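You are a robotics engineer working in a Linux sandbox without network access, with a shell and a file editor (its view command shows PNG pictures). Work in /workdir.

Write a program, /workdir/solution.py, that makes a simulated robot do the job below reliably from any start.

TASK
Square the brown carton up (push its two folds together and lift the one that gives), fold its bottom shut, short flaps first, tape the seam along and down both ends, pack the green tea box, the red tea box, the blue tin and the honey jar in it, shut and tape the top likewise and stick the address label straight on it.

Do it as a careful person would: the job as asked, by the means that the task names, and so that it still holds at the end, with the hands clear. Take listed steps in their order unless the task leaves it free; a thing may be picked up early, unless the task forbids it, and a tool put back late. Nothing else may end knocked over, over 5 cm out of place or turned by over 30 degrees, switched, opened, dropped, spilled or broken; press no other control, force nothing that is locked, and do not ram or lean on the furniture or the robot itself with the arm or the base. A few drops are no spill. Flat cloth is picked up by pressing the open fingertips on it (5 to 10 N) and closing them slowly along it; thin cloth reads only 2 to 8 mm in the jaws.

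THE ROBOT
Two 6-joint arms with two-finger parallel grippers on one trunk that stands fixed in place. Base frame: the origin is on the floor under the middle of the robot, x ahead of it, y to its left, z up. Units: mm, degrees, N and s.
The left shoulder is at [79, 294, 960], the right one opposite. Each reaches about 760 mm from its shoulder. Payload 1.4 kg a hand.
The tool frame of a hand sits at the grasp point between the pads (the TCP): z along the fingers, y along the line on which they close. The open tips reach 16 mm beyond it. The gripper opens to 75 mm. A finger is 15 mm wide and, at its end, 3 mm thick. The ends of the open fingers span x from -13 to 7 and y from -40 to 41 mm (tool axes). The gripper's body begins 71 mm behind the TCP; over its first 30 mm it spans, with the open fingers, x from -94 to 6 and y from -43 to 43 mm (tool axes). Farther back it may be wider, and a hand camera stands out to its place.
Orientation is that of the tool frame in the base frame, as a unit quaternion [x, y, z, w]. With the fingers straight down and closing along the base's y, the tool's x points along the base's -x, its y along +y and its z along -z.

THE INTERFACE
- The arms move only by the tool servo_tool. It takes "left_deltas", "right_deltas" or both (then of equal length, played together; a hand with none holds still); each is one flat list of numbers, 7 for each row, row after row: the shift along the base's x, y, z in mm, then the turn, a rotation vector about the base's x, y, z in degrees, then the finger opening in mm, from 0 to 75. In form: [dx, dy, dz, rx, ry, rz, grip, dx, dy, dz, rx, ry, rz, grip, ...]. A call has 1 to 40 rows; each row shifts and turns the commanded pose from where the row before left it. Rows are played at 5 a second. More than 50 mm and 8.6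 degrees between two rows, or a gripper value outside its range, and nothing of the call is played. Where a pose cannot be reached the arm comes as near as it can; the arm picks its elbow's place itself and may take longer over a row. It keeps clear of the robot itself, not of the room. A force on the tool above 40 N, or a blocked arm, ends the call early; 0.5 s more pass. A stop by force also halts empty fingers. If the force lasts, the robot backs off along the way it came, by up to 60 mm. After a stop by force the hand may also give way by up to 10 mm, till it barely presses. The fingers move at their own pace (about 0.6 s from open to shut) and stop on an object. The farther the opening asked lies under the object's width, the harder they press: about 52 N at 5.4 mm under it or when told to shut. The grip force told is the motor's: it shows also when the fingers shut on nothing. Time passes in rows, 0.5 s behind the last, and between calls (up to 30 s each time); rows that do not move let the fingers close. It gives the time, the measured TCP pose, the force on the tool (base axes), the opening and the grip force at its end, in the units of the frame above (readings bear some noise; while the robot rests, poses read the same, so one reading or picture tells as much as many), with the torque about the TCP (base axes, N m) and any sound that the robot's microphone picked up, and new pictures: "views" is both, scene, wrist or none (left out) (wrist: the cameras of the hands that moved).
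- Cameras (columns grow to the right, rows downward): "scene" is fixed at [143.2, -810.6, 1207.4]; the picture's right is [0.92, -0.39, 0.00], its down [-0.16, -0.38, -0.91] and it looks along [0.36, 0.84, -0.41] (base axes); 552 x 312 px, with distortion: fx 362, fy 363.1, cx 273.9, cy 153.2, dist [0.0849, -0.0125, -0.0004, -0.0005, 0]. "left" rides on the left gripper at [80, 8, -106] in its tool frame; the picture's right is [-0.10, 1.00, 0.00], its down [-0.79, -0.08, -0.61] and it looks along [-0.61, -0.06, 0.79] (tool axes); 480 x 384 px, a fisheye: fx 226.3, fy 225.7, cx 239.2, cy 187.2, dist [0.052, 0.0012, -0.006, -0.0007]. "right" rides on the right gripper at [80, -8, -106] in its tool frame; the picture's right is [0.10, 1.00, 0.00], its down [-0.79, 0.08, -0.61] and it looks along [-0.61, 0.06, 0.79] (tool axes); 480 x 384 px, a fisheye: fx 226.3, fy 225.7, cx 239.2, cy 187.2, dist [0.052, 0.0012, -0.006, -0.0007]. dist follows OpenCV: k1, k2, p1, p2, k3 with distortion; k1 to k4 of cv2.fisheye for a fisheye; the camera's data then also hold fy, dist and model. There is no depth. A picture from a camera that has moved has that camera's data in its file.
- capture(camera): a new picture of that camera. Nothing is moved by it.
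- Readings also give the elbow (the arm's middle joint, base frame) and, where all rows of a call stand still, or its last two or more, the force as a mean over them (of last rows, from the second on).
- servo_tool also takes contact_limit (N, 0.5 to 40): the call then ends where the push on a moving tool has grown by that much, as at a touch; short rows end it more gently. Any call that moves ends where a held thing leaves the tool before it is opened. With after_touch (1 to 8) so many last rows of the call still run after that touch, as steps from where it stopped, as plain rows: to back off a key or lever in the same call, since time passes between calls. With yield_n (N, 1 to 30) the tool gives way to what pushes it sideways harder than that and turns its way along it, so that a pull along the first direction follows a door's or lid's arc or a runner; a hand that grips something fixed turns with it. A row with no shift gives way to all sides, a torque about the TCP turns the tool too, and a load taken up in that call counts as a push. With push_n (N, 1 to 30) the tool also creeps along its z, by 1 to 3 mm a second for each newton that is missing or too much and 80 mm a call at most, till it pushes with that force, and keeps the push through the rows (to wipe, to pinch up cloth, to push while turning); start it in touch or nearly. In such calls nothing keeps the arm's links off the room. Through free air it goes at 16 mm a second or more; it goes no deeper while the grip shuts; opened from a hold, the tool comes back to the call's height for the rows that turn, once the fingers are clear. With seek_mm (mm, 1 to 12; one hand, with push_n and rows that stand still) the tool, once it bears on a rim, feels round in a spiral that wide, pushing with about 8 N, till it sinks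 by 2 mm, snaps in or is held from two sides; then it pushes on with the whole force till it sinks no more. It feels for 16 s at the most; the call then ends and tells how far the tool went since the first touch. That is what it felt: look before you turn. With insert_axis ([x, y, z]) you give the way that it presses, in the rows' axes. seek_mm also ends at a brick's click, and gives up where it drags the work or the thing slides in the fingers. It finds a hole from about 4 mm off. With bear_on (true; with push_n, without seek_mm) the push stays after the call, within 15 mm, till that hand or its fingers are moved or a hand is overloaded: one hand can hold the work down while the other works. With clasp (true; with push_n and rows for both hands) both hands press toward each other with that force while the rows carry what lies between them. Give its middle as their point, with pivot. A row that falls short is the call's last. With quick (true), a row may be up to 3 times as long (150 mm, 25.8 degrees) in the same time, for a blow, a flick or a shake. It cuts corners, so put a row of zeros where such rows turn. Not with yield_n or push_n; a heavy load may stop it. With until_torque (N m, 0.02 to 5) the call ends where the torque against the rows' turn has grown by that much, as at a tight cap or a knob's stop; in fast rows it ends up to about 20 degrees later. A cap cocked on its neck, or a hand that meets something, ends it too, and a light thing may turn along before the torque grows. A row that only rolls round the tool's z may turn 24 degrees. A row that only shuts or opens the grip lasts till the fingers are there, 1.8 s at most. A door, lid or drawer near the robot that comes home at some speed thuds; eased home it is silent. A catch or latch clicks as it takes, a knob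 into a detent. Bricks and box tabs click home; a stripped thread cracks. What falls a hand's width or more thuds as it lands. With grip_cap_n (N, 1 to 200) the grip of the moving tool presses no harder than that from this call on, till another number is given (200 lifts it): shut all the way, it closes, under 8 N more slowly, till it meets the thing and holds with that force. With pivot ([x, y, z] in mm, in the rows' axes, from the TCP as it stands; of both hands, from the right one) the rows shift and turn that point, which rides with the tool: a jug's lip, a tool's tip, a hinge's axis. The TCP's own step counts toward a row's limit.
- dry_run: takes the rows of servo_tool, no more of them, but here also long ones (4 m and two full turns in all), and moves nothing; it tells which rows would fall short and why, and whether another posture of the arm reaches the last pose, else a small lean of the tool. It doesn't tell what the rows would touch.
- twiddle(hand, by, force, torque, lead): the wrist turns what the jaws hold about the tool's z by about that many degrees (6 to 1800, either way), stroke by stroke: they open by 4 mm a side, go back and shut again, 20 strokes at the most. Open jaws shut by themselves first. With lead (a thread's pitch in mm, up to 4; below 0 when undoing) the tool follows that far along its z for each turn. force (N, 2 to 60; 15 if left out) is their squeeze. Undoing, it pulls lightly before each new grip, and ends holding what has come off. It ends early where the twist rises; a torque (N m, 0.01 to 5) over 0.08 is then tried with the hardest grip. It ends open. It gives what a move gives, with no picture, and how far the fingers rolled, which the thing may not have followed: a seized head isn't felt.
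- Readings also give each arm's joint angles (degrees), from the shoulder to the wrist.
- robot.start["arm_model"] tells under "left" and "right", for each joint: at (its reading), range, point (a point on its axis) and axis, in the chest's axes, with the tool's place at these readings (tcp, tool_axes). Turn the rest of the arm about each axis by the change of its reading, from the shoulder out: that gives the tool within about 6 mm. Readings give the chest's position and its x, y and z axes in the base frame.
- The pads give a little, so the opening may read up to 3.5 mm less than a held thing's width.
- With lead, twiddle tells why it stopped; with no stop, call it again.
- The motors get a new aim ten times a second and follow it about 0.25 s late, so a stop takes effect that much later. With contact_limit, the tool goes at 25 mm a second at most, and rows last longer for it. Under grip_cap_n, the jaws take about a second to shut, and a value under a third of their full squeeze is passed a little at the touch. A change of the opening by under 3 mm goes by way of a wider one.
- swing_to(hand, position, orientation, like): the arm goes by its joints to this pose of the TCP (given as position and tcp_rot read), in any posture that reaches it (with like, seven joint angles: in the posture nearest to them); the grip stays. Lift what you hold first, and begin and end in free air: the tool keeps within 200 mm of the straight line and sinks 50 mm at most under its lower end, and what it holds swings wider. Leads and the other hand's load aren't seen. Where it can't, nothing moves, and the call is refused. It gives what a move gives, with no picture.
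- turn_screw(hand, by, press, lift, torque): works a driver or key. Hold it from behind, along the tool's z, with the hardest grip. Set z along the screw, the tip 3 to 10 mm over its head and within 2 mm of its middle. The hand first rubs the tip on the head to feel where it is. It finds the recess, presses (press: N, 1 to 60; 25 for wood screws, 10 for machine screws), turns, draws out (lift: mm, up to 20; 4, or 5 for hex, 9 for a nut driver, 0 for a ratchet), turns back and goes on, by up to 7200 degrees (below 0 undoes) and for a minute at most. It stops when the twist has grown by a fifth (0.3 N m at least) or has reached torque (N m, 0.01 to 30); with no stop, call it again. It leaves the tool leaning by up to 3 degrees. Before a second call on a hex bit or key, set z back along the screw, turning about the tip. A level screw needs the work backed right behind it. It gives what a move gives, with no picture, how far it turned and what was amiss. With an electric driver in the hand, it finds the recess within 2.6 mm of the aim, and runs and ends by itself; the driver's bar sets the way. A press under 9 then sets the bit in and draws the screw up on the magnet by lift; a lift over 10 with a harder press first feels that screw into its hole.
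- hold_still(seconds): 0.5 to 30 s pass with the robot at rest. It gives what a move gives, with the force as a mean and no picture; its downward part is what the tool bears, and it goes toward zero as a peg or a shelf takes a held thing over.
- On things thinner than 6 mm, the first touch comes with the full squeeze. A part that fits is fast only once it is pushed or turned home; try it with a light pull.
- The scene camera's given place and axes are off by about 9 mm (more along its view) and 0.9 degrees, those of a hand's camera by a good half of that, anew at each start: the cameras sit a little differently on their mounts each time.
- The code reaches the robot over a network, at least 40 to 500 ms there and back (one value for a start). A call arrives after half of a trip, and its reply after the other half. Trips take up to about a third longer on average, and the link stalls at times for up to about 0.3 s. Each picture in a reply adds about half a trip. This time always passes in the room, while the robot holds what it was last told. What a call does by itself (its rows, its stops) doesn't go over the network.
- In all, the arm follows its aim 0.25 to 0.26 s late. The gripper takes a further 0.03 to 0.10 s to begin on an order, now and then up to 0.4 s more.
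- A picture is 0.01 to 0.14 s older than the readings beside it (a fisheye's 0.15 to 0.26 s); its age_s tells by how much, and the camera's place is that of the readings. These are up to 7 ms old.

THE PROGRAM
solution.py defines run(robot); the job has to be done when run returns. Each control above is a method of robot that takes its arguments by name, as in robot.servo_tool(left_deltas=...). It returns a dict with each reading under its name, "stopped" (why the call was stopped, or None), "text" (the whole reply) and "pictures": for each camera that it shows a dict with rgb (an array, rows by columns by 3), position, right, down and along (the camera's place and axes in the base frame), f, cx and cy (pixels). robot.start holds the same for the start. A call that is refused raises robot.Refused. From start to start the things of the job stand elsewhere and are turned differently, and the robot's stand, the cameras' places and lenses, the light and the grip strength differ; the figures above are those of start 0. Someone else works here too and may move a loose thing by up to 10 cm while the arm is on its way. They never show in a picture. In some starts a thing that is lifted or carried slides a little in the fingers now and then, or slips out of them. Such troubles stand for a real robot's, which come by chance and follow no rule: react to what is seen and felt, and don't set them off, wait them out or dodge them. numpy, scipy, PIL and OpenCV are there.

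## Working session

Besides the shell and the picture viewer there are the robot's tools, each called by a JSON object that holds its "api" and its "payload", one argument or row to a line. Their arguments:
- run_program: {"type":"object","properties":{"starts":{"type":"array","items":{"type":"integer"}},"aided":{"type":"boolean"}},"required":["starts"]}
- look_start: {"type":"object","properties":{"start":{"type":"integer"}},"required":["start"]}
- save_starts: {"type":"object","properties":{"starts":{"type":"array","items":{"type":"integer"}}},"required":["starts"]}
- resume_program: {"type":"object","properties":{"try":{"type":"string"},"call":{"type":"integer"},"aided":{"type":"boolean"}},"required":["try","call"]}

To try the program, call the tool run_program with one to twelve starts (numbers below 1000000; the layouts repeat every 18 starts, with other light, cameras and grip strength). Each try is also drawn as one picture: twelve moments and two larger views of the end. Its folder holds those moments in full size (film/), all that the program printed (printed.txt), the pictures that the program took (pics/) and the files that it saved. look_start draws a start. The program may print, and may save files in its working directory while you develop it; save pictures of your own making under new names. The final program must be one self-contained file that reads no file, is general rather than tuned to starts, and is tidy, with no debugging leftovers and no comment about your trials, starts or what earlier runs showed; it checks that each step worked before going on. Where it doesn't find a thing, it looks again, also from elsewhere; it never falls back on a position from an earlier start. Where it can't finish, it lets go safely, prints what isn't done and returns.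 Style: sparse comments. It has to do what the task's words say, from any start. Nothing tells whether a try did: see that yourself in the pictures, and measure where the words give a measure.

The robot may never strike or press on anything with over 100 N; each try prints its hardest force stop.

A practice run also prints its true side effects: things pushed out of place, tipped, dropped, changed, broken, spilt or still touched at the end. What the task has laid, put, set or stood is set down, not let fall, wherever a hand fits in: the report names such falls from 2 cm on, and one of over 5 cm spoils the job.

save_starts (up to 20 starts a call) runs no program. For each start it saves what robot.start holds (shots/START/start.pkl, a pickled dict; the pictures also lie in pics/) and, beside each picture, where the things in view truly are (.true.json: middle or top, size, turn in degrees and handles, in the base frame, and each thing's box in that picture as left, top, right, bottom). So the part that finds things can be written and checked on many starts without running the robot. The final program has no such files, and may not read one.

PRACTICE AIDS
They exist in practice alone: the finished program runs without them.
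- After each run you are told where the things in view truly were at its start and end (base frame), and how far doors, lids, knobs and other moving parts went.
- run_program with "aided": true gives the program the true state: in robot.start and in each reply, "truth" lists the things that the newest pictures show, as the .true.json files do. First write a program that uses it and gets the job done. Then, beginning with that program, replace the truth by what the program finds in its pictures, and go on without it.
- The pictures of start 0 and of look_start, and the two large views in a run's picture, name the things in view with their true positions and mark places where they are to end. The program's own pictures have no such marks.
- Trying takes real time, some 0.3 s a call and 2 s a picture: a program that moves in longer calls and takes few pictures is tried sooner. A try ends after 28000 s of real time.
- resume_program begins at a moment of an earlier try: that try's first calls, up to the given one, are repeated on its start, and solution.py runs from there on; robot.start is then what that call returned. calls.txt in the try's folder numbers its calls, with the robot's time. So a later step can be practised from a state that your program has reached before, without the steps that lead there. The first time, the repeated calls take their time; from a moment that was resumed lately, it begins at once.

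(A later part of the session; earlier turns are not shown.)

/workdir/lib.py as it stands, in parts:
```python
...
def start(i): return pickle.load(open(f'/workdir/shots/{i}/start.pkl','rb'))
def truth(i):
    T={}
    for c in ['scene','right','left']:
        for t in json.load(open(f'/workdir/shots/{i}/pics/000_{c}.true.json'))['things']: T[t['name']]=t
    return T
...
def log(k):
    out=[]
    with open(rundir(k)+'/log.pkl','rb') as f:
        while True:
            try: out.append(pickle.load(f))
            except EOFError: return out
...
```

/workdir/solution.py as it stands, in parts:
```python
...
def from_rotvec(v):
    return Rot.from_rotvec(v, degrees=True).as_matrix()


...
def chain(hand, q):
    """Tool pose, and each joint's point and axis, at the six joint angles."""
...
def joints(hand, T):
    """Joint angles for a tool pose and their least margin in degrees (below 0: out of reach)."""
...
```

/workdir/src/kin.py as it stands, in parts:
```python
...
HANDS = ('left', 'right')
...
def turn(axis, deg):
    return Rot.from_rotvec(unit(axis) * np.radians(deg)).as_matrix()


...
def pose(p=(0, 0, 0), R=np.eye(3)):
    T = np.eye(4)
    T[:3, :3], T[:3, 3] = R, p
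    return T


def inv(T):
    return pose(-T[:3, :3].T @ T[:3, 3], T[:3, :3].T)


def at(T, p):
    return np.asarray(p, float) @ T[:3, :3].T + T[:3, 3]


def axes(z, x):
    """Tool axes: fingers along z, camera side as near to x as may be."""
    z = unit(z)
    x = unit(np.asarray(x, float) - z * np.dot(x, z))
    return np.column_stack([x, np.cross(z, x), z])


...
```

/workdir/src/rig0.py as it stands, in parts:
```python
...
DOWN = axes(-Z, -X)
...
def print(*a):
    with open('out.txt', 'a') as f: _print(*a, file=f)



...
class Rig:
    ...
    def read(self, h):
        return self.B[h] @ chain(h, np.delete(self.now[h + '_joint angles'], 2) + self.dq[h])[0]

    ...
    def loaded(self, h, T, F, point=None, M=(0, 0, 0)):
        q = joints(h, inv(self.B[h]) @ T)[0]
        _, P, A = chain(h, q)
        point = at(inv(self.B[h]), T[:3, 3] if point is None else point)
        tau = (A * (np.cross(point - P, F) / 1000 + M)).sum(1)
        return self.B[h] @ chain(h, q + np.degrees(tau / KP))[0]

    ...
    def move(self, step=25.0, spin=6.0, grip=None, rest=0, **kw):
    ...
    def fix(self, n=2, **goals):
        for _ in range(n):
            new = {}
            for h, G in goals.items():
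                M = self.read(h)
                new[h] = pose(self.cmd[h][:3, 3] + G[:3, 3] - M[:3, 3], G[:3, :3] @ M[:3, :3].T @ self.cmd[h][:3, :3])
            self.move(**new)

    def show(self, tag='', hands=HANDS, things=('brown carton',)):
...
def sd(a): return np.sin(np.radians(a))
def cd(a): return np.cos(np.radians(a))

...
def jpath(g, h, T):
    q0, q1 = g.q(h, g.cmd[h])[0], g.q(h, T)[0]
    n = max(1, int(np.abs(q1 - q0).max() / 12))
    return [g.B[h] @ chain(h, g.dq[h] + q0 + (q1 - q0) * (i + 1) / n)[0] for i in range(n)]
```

View /workdir/v/a.png

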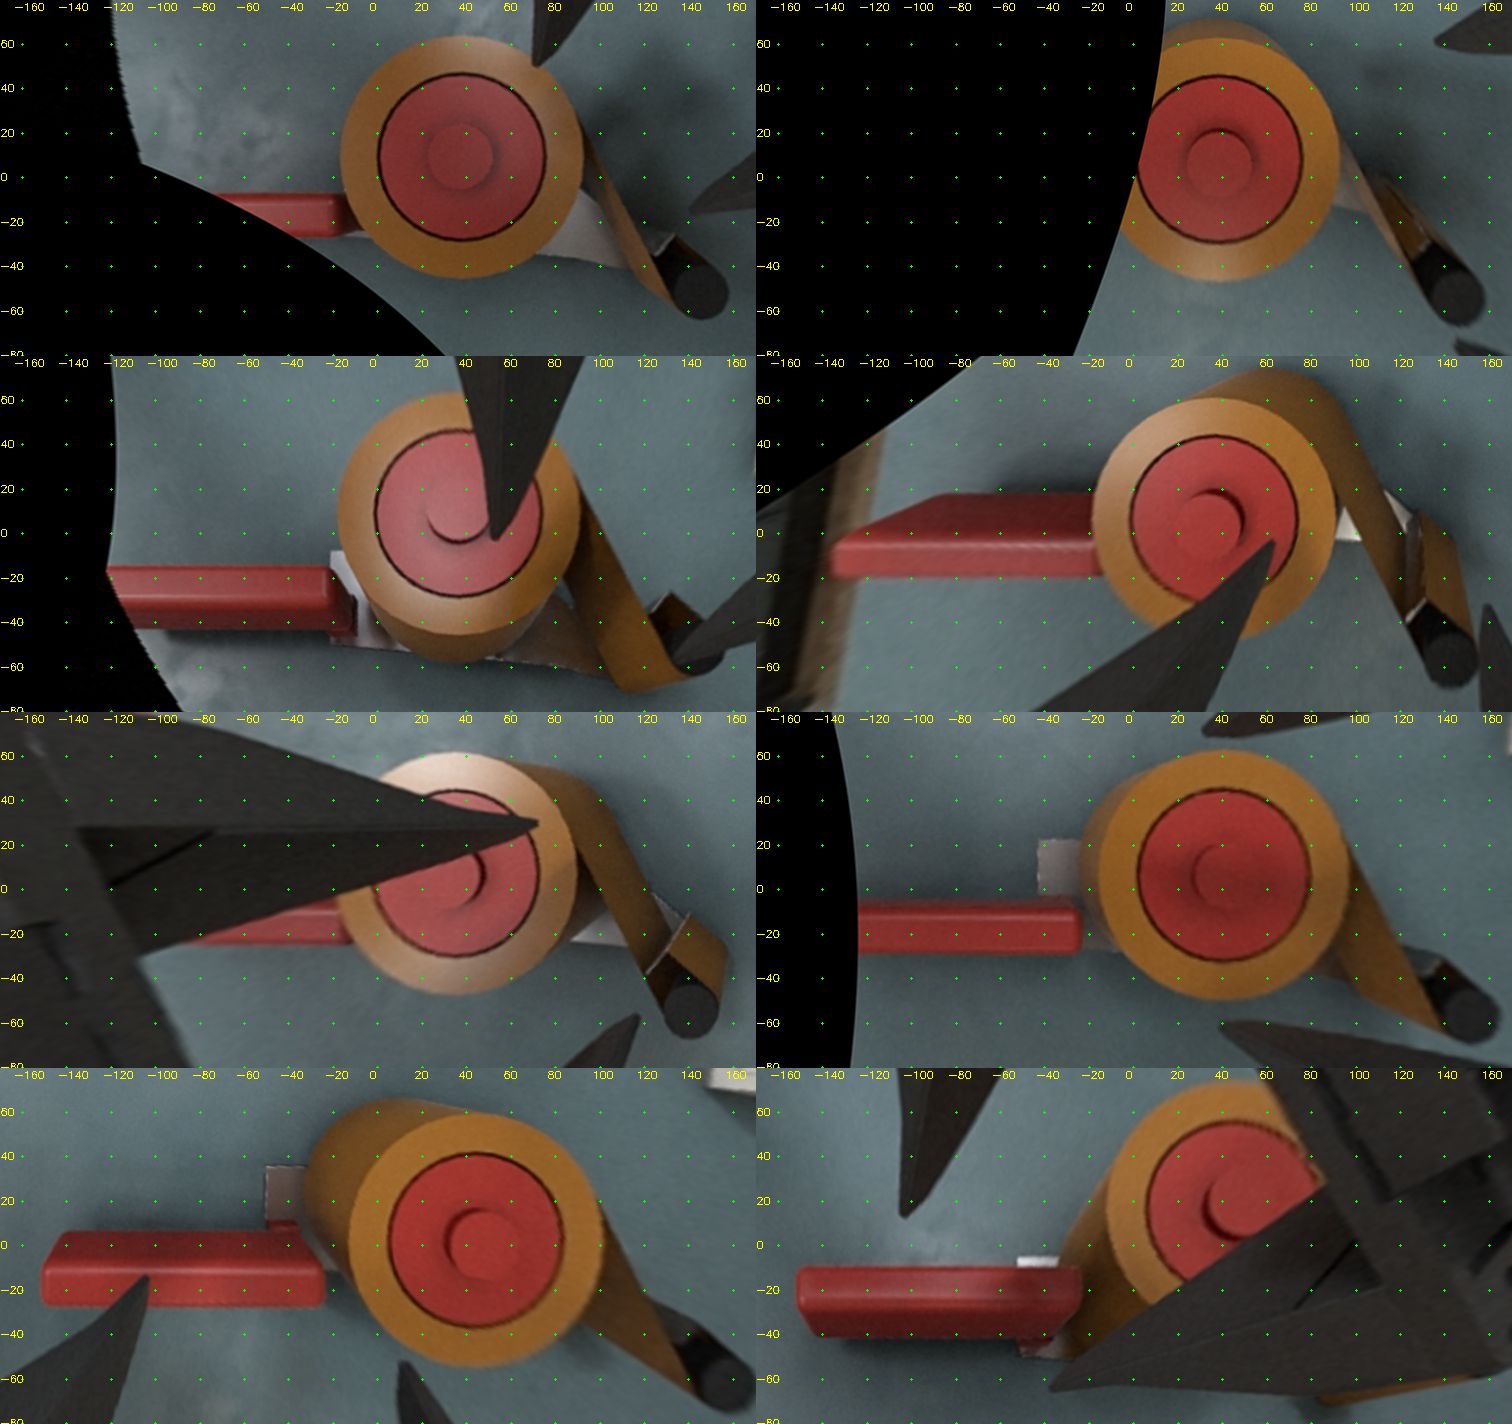

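```bash
cd /workdir
cat > exp/e3.py <<'EOF'

GRIP = pose([-78, -17.5, 0], DOWN)           # tool in gun frame
ROLLER = np.array([141.5, -50.5, 0])
def run(robot):
    g = Rig(robot, 10)
    h = 'right'
    c = g.truth['brown carton']
    C = pose([c['centre'][0], c['centre'][1], 740], turn(Z, c['yaw']))
    G = pose([368, -616, 769], turn(Z, 10))
    T = G @ GRIP
    th = ('red tape gun',)
    g.move(right=pose([0,0,90])@T, step=40, views='wrist'); g.move(right=T, grip=50, step=15); g.fix(1, right=T); g.show('', [h], th)
    g.move(right=g.cmd[h], grip=0, rest=3, views='wrist'); g.show('', [h], th)
    g.move(right=pose([0,0,150])@T, rest=3, views='wrist'); g.show('', [h], th); print(g.truth['red tape gun'], g.now['right_moment'])
    def gun(u, w, down):
        R = axes(-Y, -Z) @ turn(Z, -down)
        return C @ pose([u, 0, w], R) @ pose(-ROLLER) @ GRIP
    g.move(right=jpath(g, h, gun(230, 100, -25)), step=35); g.show('', [h], th)
    L = C @ pose([-70, 0, 24], axes([sd(30), 0, -cd(30)], Z))
    g.move(left=pose([0,0,50])@L, right=gun(230, 50, -25), grip=0); g.move(left=g.loaded('left', L, [0,0,-10]), views='both'); g.show('', HANDS, th); print(g.truth['red tape gun'])
    def rp(): print('   roller', at(inv(C) @ g.read(h) @ inv(GRIP), ROLLER), g.now['right_moment'])
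    rp()
    for w in (30, 20, 10):
        g.move(right=gun(230, w, -25), step=5); g.show(w, [h]); rp()
    for u in range(210, 100, -20):
        g.move(right=gun(u, 10, -25), step=5); g.show(u, [h]); rp()
    g.move(left=g.cmd['left'], right=g.cmd['right'], views='both'); print([k for k in g.truth if 'flap' not in k]); print(g.truth['red tape gun'])
EOF
./mk exp/e3.py
```

```text
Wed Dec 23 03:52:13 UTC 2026
```

{"api": "run_program", "payload": {
  "starts": [10],
  "aided": true
}}

```text
start 10: the program ran to its end; ended at 33 s after 18 calls; force stops 0; side effects: tape gun is still touched; picture: runs/015_start10/film.png
truly, at the start (base frame, mm): brown carton middle [362.0, -166.0, 742.0], turned -84.0 degrees; green tea box middle [391.0, 185.0, 760.0], turned -161.0 degrees; brown carton inside top [318.0, -170.0, 818.0], turned -84.0 degrees; red tea box middle [238.0, 136.0, 760.0], turned 26.0 degrees; blue tin middle [400.0, 80.0, 760.0], turned 10.0 degrees; honey jar middle [506.0, 158.0, 760.0], turned -4.0 degrees; address label middle [484.0, 60.0, 815.0], turned -90.0 degrees; brown carton left bottom flap middle [274.0, -140.0, 748.0], turned to 0.0 degrees (shut 90.0, open 0.0); brown carton left wall middle [359.0, -131.0, 748.0], turned to 2.0 degrees (shut 90.0, open 0.0); brown carton front bottom flap middle [274.0, -175.0, 742.0], turned to 0.0 degrees (shut 90.0, open 0.0); label feeder middle [510.0, 60.0, 777.0], turned -90.0 degrees; brown carton left top flap middle [443.0, -122.0, 748.0], turned to 0.0 degrees (shut 90.0, open 0.0); brown carton front top flap middle [451.0, -156.0, 742.0], turned to 0.0 degrees (shut 90.0, open 0.0); brown carton back bottom flap middle [290.0, -324.0, 751.0], turned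 to 0.0 degrees (shut 90.0, open 0.0); brown carton back wall middle [378.0, -315.0, 751.0], turned to 178.0 degrees (shut 90.0, open 0.0); brown carton right bottom flap middle [298.0, -359.0, 744.0], turned to -0.0 degrees (shut 90.0, open 0.0)
truly, at the end (base frame, mm): brown carton middle [362.0, -166.0, 742.0], turned -84.0 degrees; green tea box middle [391.0, 185.0, 760.0], turned -161.0 degrees; brown carton inside top [318.0, -170.0, 818.0], turned -84.0 degrees; red tea box middle [238.0, 136.0, 760.0], turned 26.0 degrees; blue tin middle [400.0, 80.0, 760.0], turned 10.0 degrees; honey jar middle [506.0, 158.0, 760.0], turned -4.0 degrees; address label middle [484.0, 60.0, 815.0], turned -90.0 degrees; red tape gun middle [398.0, -436.0, 942.0], turned -104.0 degrees; brown carton left wall middle [359.0, -131.0, 748.0], turned to 2.0 degrees (shut 90.0, open 0.0); brown carton left bottom flap middle [274.0, -140.0, 748.0], turned to 0.0 degrees (shut 90.0, open 0.0); brown carton left top flap middle [443.0, -122.0, 748.0], turned to 0.0 degrees (shut 90.0, open 0.0); brown carton front bottom flap middle [274.0, -175.0, 742.0], turned to 0.0 degrees (shut 90.0, open 0.0); brown carton front top flap middle [451.0, -156.0, 742.0], turned to 0.0 degrees (shut 90.0, open 0.0); label feeder middle [510.0, 60.0, 777.0], turned -90.0 degrees; brown carton back wall middle [378.0, -315.0, 751.0], turned to 178.0 degrees (shut 90.0, open 0.0); brown carton right wall middle [382.0, -350.0, 744.0], turned to 2.0 degrees (shut 90.0, open 0.0)
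truly, parts that move: brown carton left bottom flap turns from 90 (shut) to 0 (open) degrees: 0 at the start, 0 to 0 on the way, 0 at the end; brown carton left wall turns from 90 (shut) to 0 (open) degrees: 2 at the start, 2 to 2 on the way, 2 at the end; brown carton front bottom flap turns from 90 (shut) to 0 (open) degrees: 0 at the start, 0 to 0 on the way, 0 at the end; brown carton left top flap turns from 90 (shut) to 0 (open) degrees: 0 at the start, 0 to 0 on the way, 0 at the end; brown carton front top flap turns from 90 (shut) to 0 (open) degrees: 0 at the start, 0 to 0 on the way, 0 at the end; brown carton back bottom flap turns from 90 (shut) to 0 (open) degrees: 0 at the start, 0 to 0 on the way, 0 at the end; brown carton back wall turns from 90 (shut) to 0 (open) degrees: 178 at the start, 178 to 178 on the way, 178 at the end; brown carton right bottom flap turns from 90 (shut) to 0 (open) degrees: -0 at the start, -0 to -0 on the way, -0 at the end
```

```bash
cd /workdir && ./last; ./pv 3 1 '0[1-9]*'
```

```text
runs/015_start10 03:54:32
#3 t6 | r [ 294 -647 768] e[ 2 -3 2] F[ 1 -0 1] o50 | gun [368, -616, 769] y10.0 t0
#4 t8 | r [ 294 -647 768] e[ 2 -2 2] F[ 0 -1 0] o22 | gun [368, -615, 769] y10.0 t0
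#5 t11 | r [ 291 -645 903] e[ -4 1 -16] F[-1 1 -6] o22 | gun [364, -615, 901] y10.0 t3
{'name': 'red tape gun', 'centre': [364.0, -615.0, 901.0], 'size': [307.0, 125.0, 58.0], 'yaw': 10.0, 'tilt': 3, 'foot_top_z': [864.0, 938.0], 'handles': [[275.0, -648.0, 904.0]], 'n': 5} [-0.12, 0.36, -0.03]
   !! r [-23. -18. 173. -64.  61. 154.] -36
   #6 ['right hand out of reach, approached as far as the arm can: row 32 (row 32: joint 6 at its end (1 is at the shoulder); short by 8.0 mm and 4.0 degrees)']
#6 t18 | r [ 431 -384 980] e[0 0 0] F[-0 2 -5] o22 | gun [414, -452, 944] y-109.0 t69
   !! l [ 45.  34. 112.   6.  70. 147.] -29
   !! r [-23.  13. 177. -99.  61. 154.] -36
   #7 ['right hand out of reach, approached as far as the arm can: row 1 (row 1: joint 6 at its end (1 is at the shoulder); short by 3.0 mm and 2.0 degrees)']
   !! l [ 45.  45. 115.   4.  74. 147.] -29
   #8 ['left hand out of reach, approached as far as the arm can: row 13 (row 13: joint 6 at its end (1 is at the shoulder); short by 15.0 mm and 5.0 degrees)']
#8 t23 | l [325 -11 777] e[0 0 0] F[ 2 -1 -0] o0 | r [ 429 -382 983] e[-0 -1 -0] F[ 0 0 -3] o22 | gun [413, -450, 948] y-108.0 t69
{'name': 'red tape gun', 'centre': [413.0, -450.0, 948.0], 'size': [307.0, 125.0, 58.0], 'yaw': -108.0, 'tilt': 69, 'foot_top_z': [800.0, 1096.0], 'handles': [[431.0, -368.0, 993.0]], 'n': 8}
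   roller [359.2 -31.5  86.4] [0.35, -0.05, 0.01]
   !! r [ -23.   27.  177. -113.   61.  154.] -36
   #9 ['right hand out of reach, approached as far as the arm can: row 1 (row 1: joint 6 at its end (1 is at the shoulder); short by 4.0 mm and 2.0 degrees)']
#9 t24 30 | r [ 428 -381 982] e[0 0 0] F[ 1 -1 -4] o22 | ton [362, -166, 742] y-84.0 t0 lw2
   roller [358.1 -33.   85. ] [0.37, -0.11, -0.02]
   !! r [ -23.   34.  176. -119.   61.  154.] -36
   #10 ['right hand out of reach, approached as far as the arm can: row 1 (row 1: joint 6 at its end (1 is at the shoulder); short by 4.0 mm and 2.0 degrees)']
#10 t25 20 | r [ 427 -380 983] e[0 0 0] F[ 2 -1 -4] o22 | ton [362, -166, 742] y-84.0 t0 lw2
   roller [357.3 -32.1  85. ] [0.41, -0.05, -0.01]
   !! r [ -23.   41.  175. -125.   61.  154.] -37
   #11 ['right hand out of reach, approached as far as the arm can: row 1 (row 1: joint 6 at its end (1 is at the shoulder); short by 4.0 mm and 2.0 degrees)']
#11 t26 10 | r [ 426 -380 982] e[0 0 0] F[ 3 -2 -3] o22 | ton [362, -166, 742] y-84.0 t0 lw2
   roller [356.5 -32.3  83.9] [0.42, -0.02, 0.02]
   !! r [ -17.   43.  177. -129.   67.  154.] -41
   #12 ['right hand out of reach, approached as far as the arm can: row 1 (row 1: joint 6 at its end (1 is at the shoulder); short by 4.0 mm and 2.0 degrees)']
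#12 t27 210 | r [ 424 -379 982] e[0 0 0] F[ 2 -0 -3] o22 | ton [362, -166, 742] y-84.0 t0 lw2
   roller [356.4 -31.7  83.8] [0.37, -0.04, -0.03]
   !! r [ -10.   46.  178. -133.   74.  154.] -45
   #13 ['right hand out of reach, approached as far as the arm can: row 2 (row 2: joint 6 at its end (1 is at the shoulder); short by 7.0 mm and 3.0 degrees)']
#13 t28 190 | r [ 421 -378 981] e[0 0 0] F[ 0 0 -5] o22 | ton [362, -166, 742] y-84.0 t0 lw2
   roller [354.5 -34.1  82.1] [0.39, -0.04, -0.02]
   !! r [  -3.   48.  179. -136.   81.  154.] -48
   #14 ['right hand out of reach, approached as far as the arm can: row 2 (row 2: joint 6 at its end (1 is at the shoulder); short by 7.0 mm and 2.0 degrees)']
#14 t29 170 | r [ 418 -375 981] e[0 0 0] F[-0 2 -4] o22 | ton [362, -166, 742] y-84.0 t0 lw2
   roller [352.6 -34.   81. ] [0.36, -0.04, -0.03]
   !! r [   5.   48.  180. -137.   89.  154.] -49
   #15 ['right hand out of reach, approached as far as the arm can: row 2 (row 2: joint 6 at its end (1 is at the shoulder); short by 6.0 mm and 2.0 degrees)']
#15 t30 150 | r [ 415 -372 980] e[0 0 0] F[ 1 -1 -5] o22 | ton [362, -166, 742] y-84.0 t0 lw2
   roller [349.6 -34.2  79. ] [0.36, -0.12, 0.01]
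   !! r [  12.   48.  179. -137.   96.  154.] -49
   #16 ['right hand out of reach, approached as far as the arm can: row 2 (row 2: joint 6 at its end (1 is at the shoulder); short by 6.0 mm and 2.0 degrees)']
#16 t31 130 | r [ 413 -370 979] e[0 0 0] F[-0 2 -2] o22 | ton [362, -166, 742] y-84.0 t0 lw2
   roller [347.2 -35.6  78.6] [0.45, 0.05, -0.06]
   !! r [  20.   46.  179. -134.  104.  154.] -46
   #17 ['right hand out of reach, approached as far as the arm can: row 2 (row 2: joint 6 at its end (1 is at the shoulder); short by 6.0 mm and 2.0 degrees)']
#17 t32 110 | r [ 410 -367 978] e[0 0 0] F[ 1 -1 -5] o22 | ton [362, -166, 742] y-84.0 t0 lw2
   roller [343.4 -37.7  77.2] [0.41, -0.01, 0.02]
   !! r [-29. -10. 161. -39.  60. 119.] -1
['brown carton', 'green tea box', 'inside', 'red tea box', 'blue tin', 'honey jar', 'address label', 'left wall', 'label feeder', 'back wall', 'red tape gun', 'right wall', 'carton leaflet']
{'name': 'red tape gun', 'centre': [398.0, -436.0, 942.0], 'size': [307.0, 125.0, 58.0], 'yaw': -104.0, 'tilt': 71, 'foot_top_z': [791.0, 1092.0], 'handles': [[411.0, -355.0, 989.0]], 'n': 18}
```

View /workdir/v/a.png

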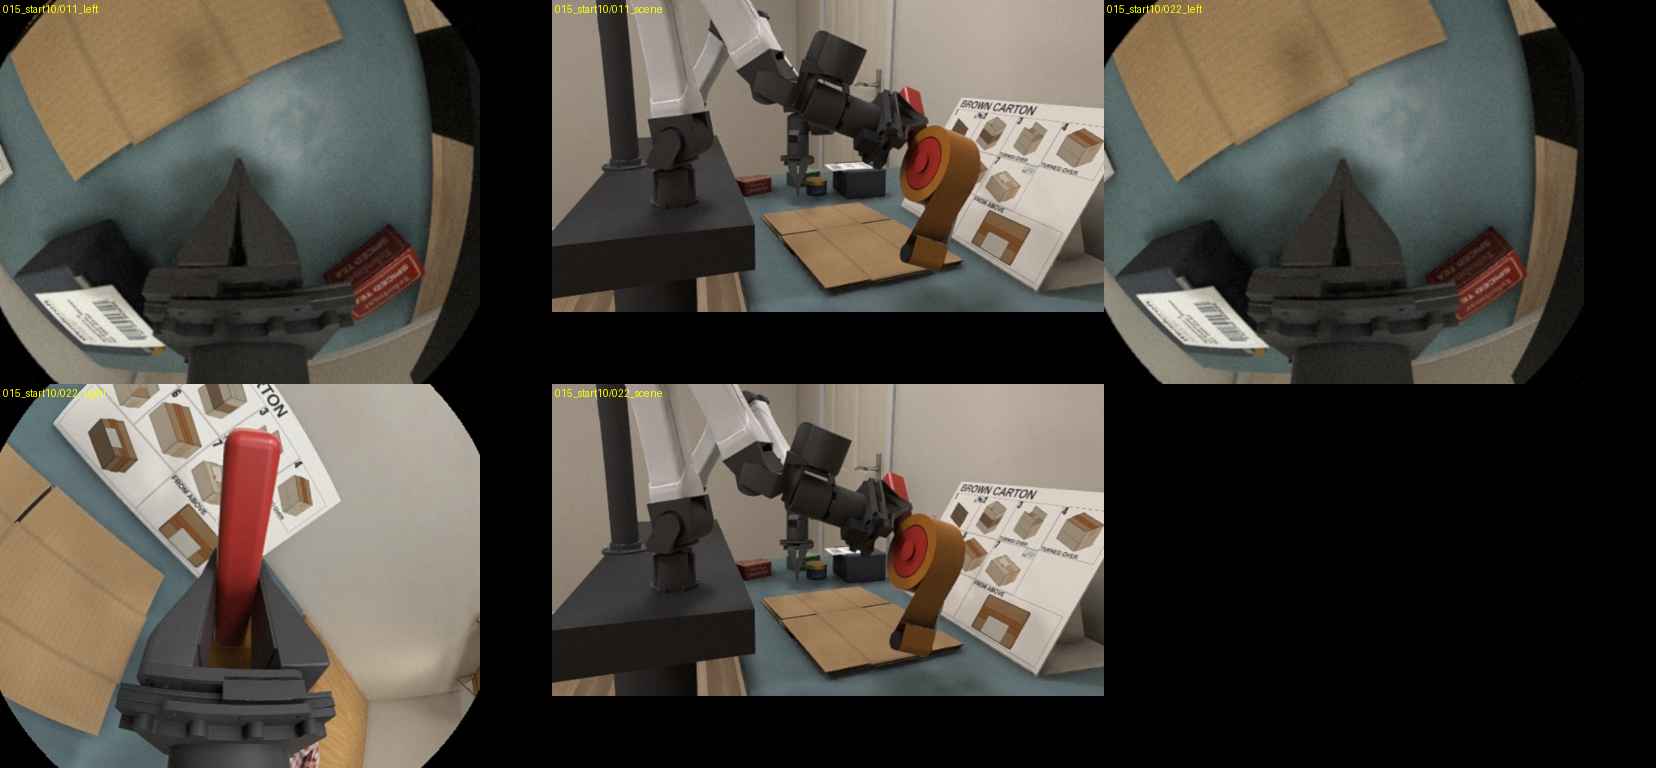

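```bash
cd /workdir && cat > fake.py <<'EOF'
import sys,os
from lib import *
class Fake:
    class Refused(Exception): pass
    def __init__(s,st,res=None):
        s.start=dict(start(st)); T=truth(st)
        for d in sorted(glob.glob(f'/workdir/runs/006_start{st}')):
            for e in log((6,st)): T.update({t['name']:t for t in e['truth']})
        if res:
            for e in log(res[0]):
                T.update({t['name']:t for t in e['truth']})
                if e['n']==res[1]: s.start=dict(e); break
        s.start['truth']=list(T.values()); s.start['text']=''; s.start['stopped']=None
        s.T={h:chain(h,np.delete(s.start[h+'_joint angles'],2))[0] for h in HANDS}; s.t=0
    def servo_tool(s,**k):
        r=dict(s.start)
        for h in HANDS:
            for row in np.reshape(k.get(h+'_deltas',[]),(-1,7)):
                assert np.linalg.norm(row[:3])<50 and np.linalg.norm(row[3:6])<8.6,row
                s.T[h]=pose(s.T[h][:3,3]+row[:3],from_rotvec(row[3:6])@s.T[h][:3,:3]); s.t+=.2
            r[h+'_joint angles']=list(np.insert(joints(h,s.T[h])[0],2,0))
        r['time_s']=s.t; r['pictures']={}
        return r
    def capture(s,**k): return s.servo_tool()
    hold_still=capture
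os.makedirs('/tmp/fake',exist_ok=True); os.chdir('/tmp/fake'); os.system('rm -f *; touch out.txt')
a=[int(x) for x in sys.argv[1:]]
ns={}; exec(open('/workdir/solution.py').read(),ns); ns['run'](Fake(a[0],a[1:]))
os.system('grep -A1 "!!" out.txt | cut -c1-100 | head -40')
EOF
cat > exp/e3.py <<'EOF'

GRIP = pose([-48, -17.5, 0], axes([sd(20), 0, -cd(20)], X))           # tool in gun frame
ROLLER = np.array([141.5, -50.5, 0])
def run(robot):
    g = Rig(robot, 10)
    h = 'right'
    c = g.truth['brown carton']
    C = pose([c['centre'][0], c['centre'][1], 740], turn(Z, c['yaw']))
    G = pose([368, -616, 769], turn(Z, 10))
    T = G @ GRIP
    th = ('red tape gun',)
    g.move(right=jpath(g, h, pose([0,0,120])@T), step=40, views='wrist'); g.move(right=T, grip=50, step=15); g.fix(1, right=T); g.show('', [h], th)
    g.move(right=g.cmd[h], grip=0, rest=3); g.show('', [h], th)
    g.move(right=pose([0,0,200])@T, rest=3); g.show('', [h], th); print(g.now['right_moment'])
    def gun(u, w, down):
        R = axes(-Y, -Z) @ turn(Z, -down)
        return C @ pose([u, 30, w], R) @ pose(-ROLLER) @ GRIP
    g.move(right=jpath(g, h, gun(230, 150, -25)), step=35); g.show('', [h], th)
    L = C @ pose([-90, 20, 24], axes([sd(20), 0, -cd(20)], -Y))
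    g.move(left=pose([0,0,50])@L, right=gun(230, 50, -25), grip=0); g.move(left=g.loaded('left', L, [0,0,-10]), views='both'); g.show('', HANDS, th); print(g.truth['red tape gun'])
    def rp(): print('   roller', at(inv(C) @ g.read(h) @ inv(GRIP), ROLLER), g.now['right_moment'])
    rp()
    for w in (30, 20, 10):
        g.move(right=gun(230, w, -25), step=5); g.show(w, [h]); rp()
    for u in range(210, 120, -20):
        g.move(right=gun(u, 10, -25), step=5); g.show(u, [h]); rp()
    g.move(left=g.cmd['left'], right=g.cmd['right'], views='both'); print([k for k in g.truth if 'flap' not in k]); print(g.truth['red tape gun'])
EOF
./mk exp/e3.py; python fake.py 10
```

```text
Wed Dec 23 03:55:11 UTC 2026
```

{"api": "run_program", "payload": {
  "starts": [10],
  "aided": true
}}

```text
start 10: the program ran to its end; ended at 41 s after 17 calls; force stops 0; side effects: parcel left is still touched; tape gun is still touched; picture: runs/016_start10/film.png
truly, at the start (base frame, mm): brown carton middle [362.0, -166.0, 742.0], turned -84.0 degrees; green tea box middle [391.0, 185.0, 760.0], turned -161.0 degrees; brown carton inside top [318.0, -170.0, 818.0], turned -84.0 degrees; red tea box middle [238.0, 136.0, 760.0], turned 26.0 degrees; blue tin middle [400.0, 80.0, 760.0], turned 10.0 degrees; honey jar middle [506.0, 158.0, 760.0], turned -4.0 degrees; address label middle [484.0, 60.0, 815.0], turned -90.0 degrees; brown carton left bottom flap middle [274.0, -140.0, 748.0], turned to 0.0 degrees (shut 90.0, open 0.0); brown carton left wall middle [359.0, -131.0, 748.0], turned to 2.0 degrees (shut 90.0, open 0.0); brown carton front bottom flap middle [274.0, -175.0, 742.0], turned to 0.0 degrees (shut 90.0, open 0.0); label feeder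 middle [510.0, 60.0, 777.0], turned -90.0 degrees; brown carton left top flap middle [443.0, -122.0, 748.0], turned to 0.0 degrees (shut 90.0, open 0.0); brown carton front top flap middle [451.0, -156.0, 742.0], turned to 0.0 degrees (shut 90.0, open 0.0); brown carton back bottom flap middle [290.0, -324.0, 751.0], turned to 0.0 degrees (shut 90.0, open 0.0); brown carton back wall middle [378.0, -315.0, 751.0], turned to 178.0 degrees (shut 90.0, open 0.0); brown carton right bottom flap middle [298.0, -359.0, 744.0], turned to -0.0 degrees (shut 90.0, open 0.0)
truly, at the end (base frame, mm): brown carton middle [362.0, -166.0, 742.0], turned -84.0 degrees; green tea box middle [391.0, 185.0, 760.0], turned -161.0 degrees; brown carton inside top [318.0, -170.0, 818.0], turned -84.0 degrees; red tea box middle [238.0, 136.0, 760.0], turned 26.0 degrees; blue tin middle [400.0, 80.0, 760.0], turned 10.0 degrees; honey jar middle [506.0, 158.0, 760.0], turned -4.0 degrees; address label middle [484.0, 60.0, 815.0], turned -90.0 degrees; brown carton left wall middle [359.0, -131.0, 748.0], turned to 2.0 degrees (shut 90.0, open 0.0); red tape gun middle [410.0, -284.0, 914.0], turned -80.0 degrees; brown carton left top flap middle [443.0, -122.0, 748.0], turned to 0.0 degrees (shut 90.0, open 0.0); brown carton left bottom flap middle [274.0, -140.0, 748.0], turned to 0.0 degrees (shut 90.0, open 0.0); brown carton front top flap middle [451.0, -156.0, 742.0], turned to 0.1 degrees (shut 90.0, open 0.0); brown carton front bottom flap middle [274.0, -175.0, 742.0], turned to 0.0 degrees (shut 90.0, open 0.0); label feeder middle [510.0, 60.0, 777.0], turned -90.0 degrees; brown carton back wall middle [378.0, -315.0, 751.0], turned to 178.0 degrees (shut 90.0, open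 0.0); brown carton back top flap middle [467.0, -305.0, 751.0], turned to 0.0 degrees (shut 90.0, open 0.0)
truly, parts that move: brown carton left bottom flap turns from 90 (shut) to 0 (open) degrees: 0 at the start, 0 to 0 on the way, 0 at the end; brown carton left wall turns from 90 (shut) to 0 (open) degrees: 2 at the start, 2 to 2 on the way, 2 at the end; brown carton front bottom flap turns from 90 (shut) to 0 (open) degrees: 0 at the start, 0 to 0 on the way, 0 at the end; brown carton left top flap turns from 90 (shut) to 0 (open) degrees: 0 at the start, 0 to 0 on the way, 0 at the end; brown carton front top flap turns from 90 (shut) to 0 (open) degrees: 0 at the start, 0 to 0.1 on the way, 0.1 at the end; brown carton back bottom flap turns from 90 (shut) to 0 (open) degrees: 0 at the start, 0 to 0 on the way, 0 at the end; brown carton back wall turns from 90 (shut) to 0 (open) degrees: 178 at the start, 178 to 178 on the way, 178 at the end; brown carton right bottom flap turns from 90 (shut) to 0 (open) degrees: -0 at the start, -0 to -0 on the way, -0 at the end
```

```bash
cd /workdir && ./last; ./pv 3 1 '0[1-9]*'
```

```text
runs/016_start10 03:57:46
#3 t10 | r [ 324 -642 770] e[ 0 -3 2] F[ 0 -0 0] o50 | gun [368, -616, 769] y10.0 t0
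#4 t12 | r [ 324 -641 769] e[-0 -2 1] F[-0 1 0] o22 | gun [368, -614, 769] y9.0 t0
#5 t15 | r [ 315 -639 947] e[ -9 2 -22] F[-1 1 -5] o22 | gun [358, -613, 942] y10.0 t5
[-0.12, 0.25, 0.0]
#6 t24 | r [ 400 -340 1041] e[-10 2 -34] F[ 2 -1 -2] o22 | gun [399, -374, 1002] y-101.0 t83
#8 t28 | l [365 -59 758] e[ 7 -13 31] F[-5 5 12] o0 | r [ 398 -338 954] e[-12 3 -22] F[-1 0 -3] o22 | gun [398, -372, 915] y-96.0 t85
{'name': 'red tape gun', 'centre': [398.0, -372.0, 915.0], 'size': [307.0, 125.0, 58.0], 'yaw': -96.0, 'tilt': 85, 'foot_top_z': [748.0, 1083.0], 'handles': [[400.0, -320.0, 995.0]], 'n': 8}
   roller [218.3   3.1  27. ] [0.17, -0.06, 0.0]
#9 t30 30 | r [ 408 -341 952] e[-2 1 -4] F[-0 -0 1] o22 | ton [362, -166, 742] y-84.0 t0 lw2
   roller [225.3  24.5  25.3] [0.1, 0.03, -0.01]
#10 t31 20 | r [ 413 -342 950] e[2 0 5] F[0 0 2] o22 | ton [362, -166, 742] y-84.0 t0 lw2
   roller [228.9  34.   24.2] [0.02, 0.15, -0.03]
#11 t32 10 | r [ 416 -342 950] e[ 5 -0 15] F[ 1 -0 2] o22 | ton [362, -166, 742] y-84.0 t0 lw2
   roller [232.3  43.4  25. ] [-0.04, 0.14, -0.01]
#12 t34 210 | r [ 414 -325 948] e[ 5 -3 13] F[2 0 1] o22 | ton [362, -166, 742] y-84.0 t0 lw2
   roller [218.1  41.9  24.1] [-0.19, -0.06, 0.04]
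#13 t35 190 | r [ 412 -306 949] e[ 5 -4 13] F[ 4 -1 1] o22 | ton [362, -166, 742] y-84.0 t0 lw2
   roller [199.6  41.9  24.4] [-0.24, -0.03, 0.03]
#14 t37 170 | r [ 409 -286 949] e[ 4 -4 13] F[-1 -1 2] o22 | ton [362, -166, 742] y-84.0 t0 lw2
   roller [178.3  41.5  24.2] [-0.2, -0.02, 0.05]
#15 t38 150 | r [ 407 -267 948] e[ 4 -5 12] F[ 2 -1 2] o22 | ton [362, -166, 742] y-84.0 t0 lw2
   roller [160.   41.3  23.6] [-0.28, -0.09, 0.07]
#16 t40 130 | r [ 405 -246 948] e[ 5 -4 13] F[-2 -1 2] o22 | ton [362, -166, 742] y-84.0 t0 lw2
   roller [138.2  41.8  23.8] [-0.26, 0.12, 0.02]
['brown carton', 'green tea box', 'inside', 'red tea box', 'blue tin', 'honey jar', 'address label', 'left wall', 'label feeder', 'back wall', 'red tape gun', 'right wall', 'carton leaflet']
{'name': 'red tape gun', 'centre': [410.0, -284.0, 914.0], 'size': [307.0, 125.0, 58.0], 'yaw': -80.0, 'tilt': 93, 'foot_top_z': [748.0, 1080.0], 'handles': [[402.0, -228.0, 990.0]], 'n': 17}
```

View /workdir/v/a.png

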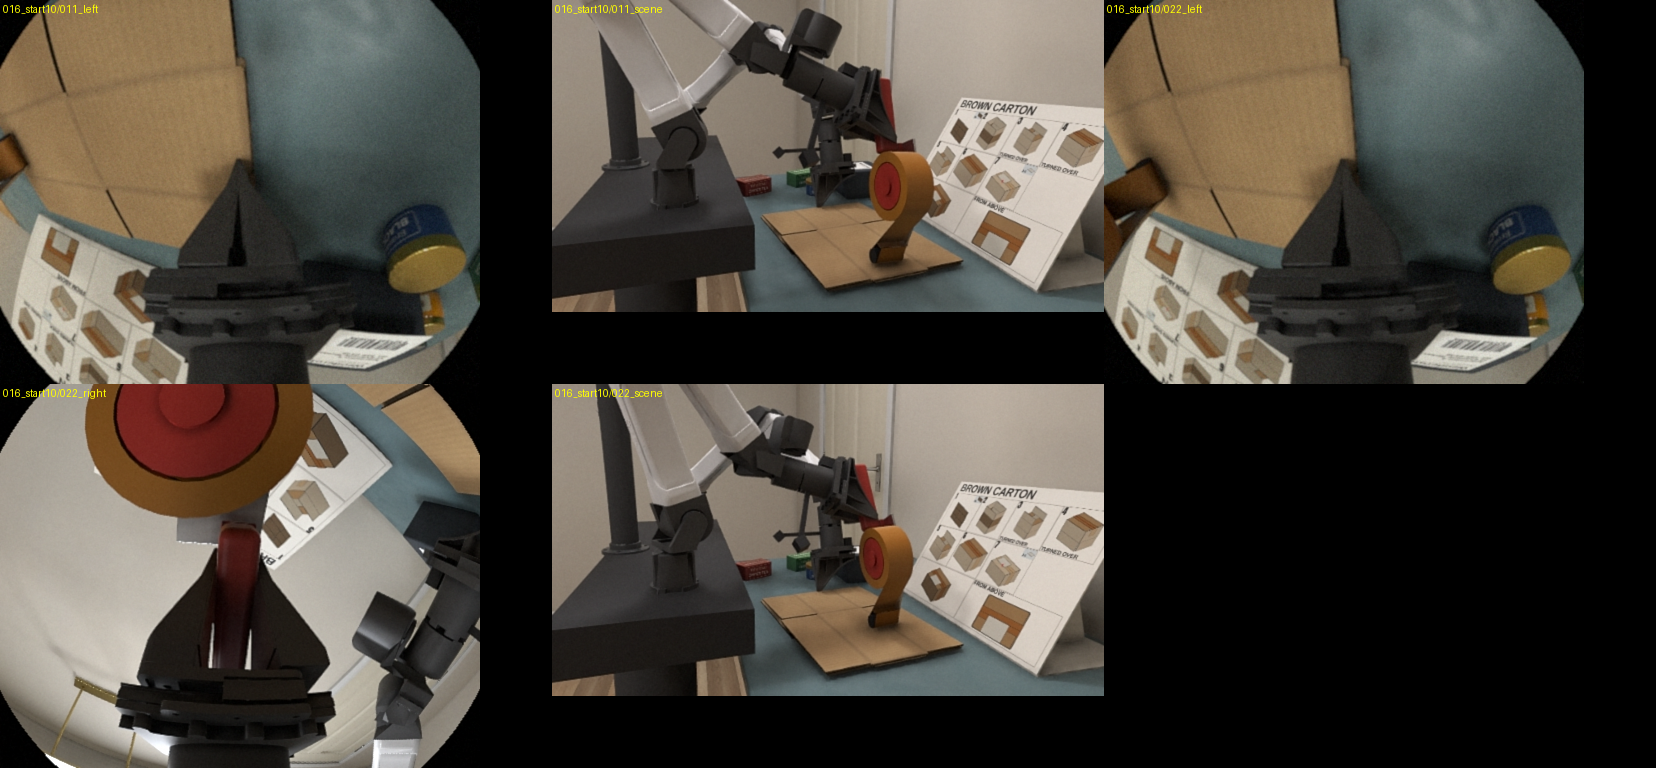

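```bash
cd /workdir && cat > exp/e3.py <<'EOF'

GRIP = pose([-48, -17.5, 0], axes([sd(20), 0, -cd(20)], X))           # tool in gun frame
ROLLER = np.array([141.5, -50.5, 0])
def run(robot):
    g = Rig(robot, 10, (16, 8))
    h = 'right'
    c = g.truth['brown carton']
    C = pose([c['centre'][0], c['centre'][1], 740], turn(Z, c['yaw']))
    def gun(u, w, down, F=(0,0,0), v=0):
        R = axes(-Y, -Z) @ turn(Z, -down)
        G = C @ pose([u, v, w], R) @ pose(-ROLLER)
        p = at(G, ROLLER); W = np.array([0,0,4.0])
        return g.loaded(h, G @ GRIP, C[:3,:3]@F + W, p, np.cross(at(G, [15,-5,0])-p, W)/1000)
    def rp(): print('   roller', at(inv(C) @ g.read(h) @ inv(GRIP), ROLLER), g.now['right_moment'])
    g.move(right=gun(230, 50, -25), step=10); g.show('', [h]); rp()
    g.move(right=gun(230, 24, -25, [0,0,-12]), step=10); g.show('', [h]); rp()
    for u in (200, 170, 140):
        g.move(right=gun(u, 24, -25, [0,0,-12]), step=5, views='scene' if u==140 else 'none'); g.show(u, [h]); rp()
    g.move(right=[gun(140, 60, -25), gun(200, 60, 25)], step=10); g.show('', [h]); rp()
    g.move(right=gun(200, 24, 25, [0,0,-8]), step=10); g.show('', [h]); rp()
    for u in (170, 140, 110):
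        g.move(right=gun(u, 24, 25, [0,0,-8]), step=5, views='scene' if u==110 else 'none'); g.show(u, [h]); rp()
    g.move(left=g.cmd['left'], right=gun(110, 60, 25), step=10, views='both'); g.show('', [h]); rp(); print([k for k in g.truth if 'flap' not in k]); print(g.truth['red tape gun'])
EOF
./mk exp/e3.py; python fake.py 10 16 8
```

```text
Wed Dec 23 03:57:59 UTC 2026
```

{"api": "resume_program", "payload": {
  "try": "runs/016_start10",
  "call": 8,
  "aided": true
}}

```text
start 10: the program ran to its end; ended at 58 s after 11 calls; force stops 0; side effects: parcel left is still touched; tape gun is still touched; picture: runs/017_start10/film.png
truly, at the start (base frame, mm): brown carton middle [362.0, -166.0, 742.0], turned -84.0 degrees; green tea box middle [391.0, 185.0, 760.0], turned -161.0 degrees; brown carton inside top [318.0, -170.0, 818.0], turned -84.0 degrees; red tea box middle [238.0, 136.0, 760.0], turned 26.0 degrees; blue tin middle [400.0, 80.0, 760.0], turned 10.0 degrees; honey jar middle [506.0, 158.0, 760.0], turned -4.0 degrees; address label middle [484.0, 60.0, 815.0], turned -90.0 degrees; brown carton left bottom flap middle [274.0, -140.0, 748.0], turned to 0.0 degrees (shut 90.0, open 0.0); brown carton left wall middle [359.0, -131.0, 748.0], turned to 2.0 degrees (shut 90.0, open 0.0); brown carton front bottom flap middle [274.0, -175.0, 742.0], turned to 0.0 degrees (shut 90.0, open 0.0); label feeder middle [510.0, 60.0, 777.0], turned -90.0 degrees; brown carton left top flap middle [443.0, -122.0, 748.0], turned to 0.0 degrees (shut 90.0, open 0.0); brown carton front top flap middle [451.0, -156.0, 742.0], turned to 0.0 degrees (shut 90.0, open 0.0); brown carton back bottom flap middle [290.0, -324.0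, 751.0], turned to 0.0 degrees (shut 90.0, open 0.0); brown carton back wall middle [378.0, -315.0, 751.0], turned to 178.0 degrees (shut 90.0, open 0.0); brown carton right bottom flap middle [298.0, -359.0, 744.0], turned to -0.0 degrees (shut 90.0, open 0.0)
truly, at the end (base frame, mm): brown carton middle [363.0, -166.0, 742.0], turned -84.0 degrees; green tea box middle [391.0, 185.0, 760.0], turned -161.0 degrees; brown carton inside top [318.0, -171.0, 818.0], turned -84.0 degrees; red tea box middle [238.0, 136.0, 760.0], turned 26.0 degrees; blue tin middle [400.0, 80.0, 760.0], turned 10.0 degrees; honey jar middle [506.0, 158.0, 760.0], turned -4.0 degrees; address label middle [484.0, 60.0, 815.0], turned -90.0 degrees; red tape gun middle [384.0, -379.0, 903.0], turned 97.0 degrees; brown carton left wall middle [359.0, -131.0, 748.0], turned to 2.0 degrees (shut 90.0, open 0.0); brown carton left top flap middle [443.0, -122.0, 748.0], turned to 0.0 degrees (shut 90.0, open 0.0); brown carton left bottom flap middle [274.0, -140.0, 748.0], turned to 0.0 degrees (shut 90.0, open 0.0); brown carton front top flap middle [451.0, -157.0, 742.0], turned to 0.1 degrees (shut 90.0, open 0.0); brown carton front bottom flap middle [274.0, -175.0, 742.0], turned to 0.0 degrees (shut 90.0, open 0.0); label feeder middle [510.0, 60.0, 777.0], turned -90.0 degrees; brown carton right wall middle [382.0, -350.0, 744.0], turned to 2.0 degrees (shut 90.0, open 0.0); brown carton back wall middle [378.0, -315.0, 751.0], turned to 178.0 degrees (shut 90.0, open 0.0)
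truly, parts that move: brown carton left bottom flap turns from 90 (shut) to 0 (open) degrees: 0 at the start, 0 to 0 on the way, 0 at the end; brown carton left wall turns from 90 (shut) to 0 (open) degrees: 2 at the start, 2 to 2 on the way, 2 at the end; brown carton front bottom flap turns from 90 (shut) to 0 (open) degrees: 0 at the start, 0 to 0 on the way, 0 at the end; brown carton left top flap turns from 90 (shut) to 0 (open) degrees: 0 at the start, 0 to 0 on the way, 0 at the end; brown carton front top flap turns from 90 (shut) to 0 (open) degrees: 0 at the start, 0 to 0.1 on the way, 0.1 at the end; brown carton back bottom flap turns from 90 (shut) to 0 (open) degrees: 0 at the start, 0 to 0 on the way, 0 at the end; brown carton back wall turns from 90 (shut) to 0 (open) degrees: 178 at the start, 178 to 178 on the way, 178 at the end; brown carton right bottom flap turns from 90 (shut) to 0 (open) degrees: -0 at the start, -0 to -0 on the way, 0 at the end
```

```bash
cd /workdir && ./last; ./pv 3 1 '0*scene'
```

```text
runs/017_start10 04:00:12
#9 t30 | r [ 382 -344 976] e[-11 4 -35] F[ 3 1 -4] o22 | ton [362, -166, 742] y-84.0 t0 lw2
   roller [229.1   0.2  50. ] [0.18, -0.04, -0.04]
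#10 t34 | r [ 378 -344 946] e[36 -8 60] F[-2 1 9] o22 | ton [362, -166, 742] y-84.0 t0 lw2
   roller [224.6  -5.2  19. ] [-0.29, 0.23, -0.08]
#11 t36 200 | r [ 376 -319 946] e[34 -8 57] F[ 0 -2 7] o22 | ton [362, -166, 742] y-84.0 t0 lw2
   roller [206.   -6.1  20.7] [-0.52, -0.23, 0.07]
#12 t37 170 | r [ 371 -290 945] e[29 -4 51] F[-1 -2 5] o22 | ton [362, -166, 742] y-84.0 t0 lw2
   roller [177.6  -7.4  20.5] [-0.51, -0.16, 0.04]
#13 t39 140 | r [ 368 -262 947] e[24 -3 47] F[-0 -2 6] o22 | ton [362, -166, 742] y-84.0 t0 lw2
   roller [150.2  -8.1  22.1] [-0.58, -0.26, 0.0]
#14 t47 | r [ 395 -473 955] e[ -5 2 -20] F[-1 2 -4] o22 | ton [362, -166, 742] y-84.0 t0 lw2
   roller [198.6   0.3  57. ] [-0.1, 0.02, -0.08]
#15 t49 | r [ 395 -479 924] e[-0 9 10] F[ 1 -0 5] o22 | ton [362, -166, 742] y-84.0 t0 lw2
   roller [210.    0.2  22.3] [0.66, 0.16, 0.02]
#16 t51 170 | r [ 392 -451 923] e[1 6 9] F[ 1 -1 5] o22 | ton [362, -166, 742] y-84.0 t0 lw2
   roller [180.6   2.2  22. ] [0.79, 0.13, -0.02]
#17 t54 140 | r [ 390 -422 923] e[ 2 4 10] F[ 0 -2 4] o22 | ton [362, -166, 742] y-84.0 t0 lw2
   roller [151.9   2.7  22. ] [0.7, 0.11, -0.02]
#18 t56 110 | r [ 387 -391 924] e[ 3 3 12] F[ 1 -2 4] o22 | ton [362, -166, 742] y-84.0 t0 lw2
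   roller [120.3   3.4  22.9] [0.76, 0.18, 0.0]
#19 t58 | r [ 385 -384 954] e[ -8 3 -23] F[ 3 -1 -5] o22 | ton [363, -166, 742] y-84.0 t0 lw2
   roller [109.   -0.9  56.5] [-0.08, 0.04, -0.06]
['brown carton', 'green tea box', 'inside', 'red tea box', 'blue tin', 'honey jar', 'address label', 'left wall', 'label feeder', 'back wall', 'red tape gun', 'right wall', 'carton leaflet']
{'name': 'red tape gun', 'centre': [384.0, -379.0, 903.0], 'size': [307.0, 125.0, 58.0], 'yaw': 97.0, 'tilt': 89, 'foot_top_z': [737.0, 1069.0], 'handles': [[387.0, -402.0, 995.0]], 'n': 19}
```

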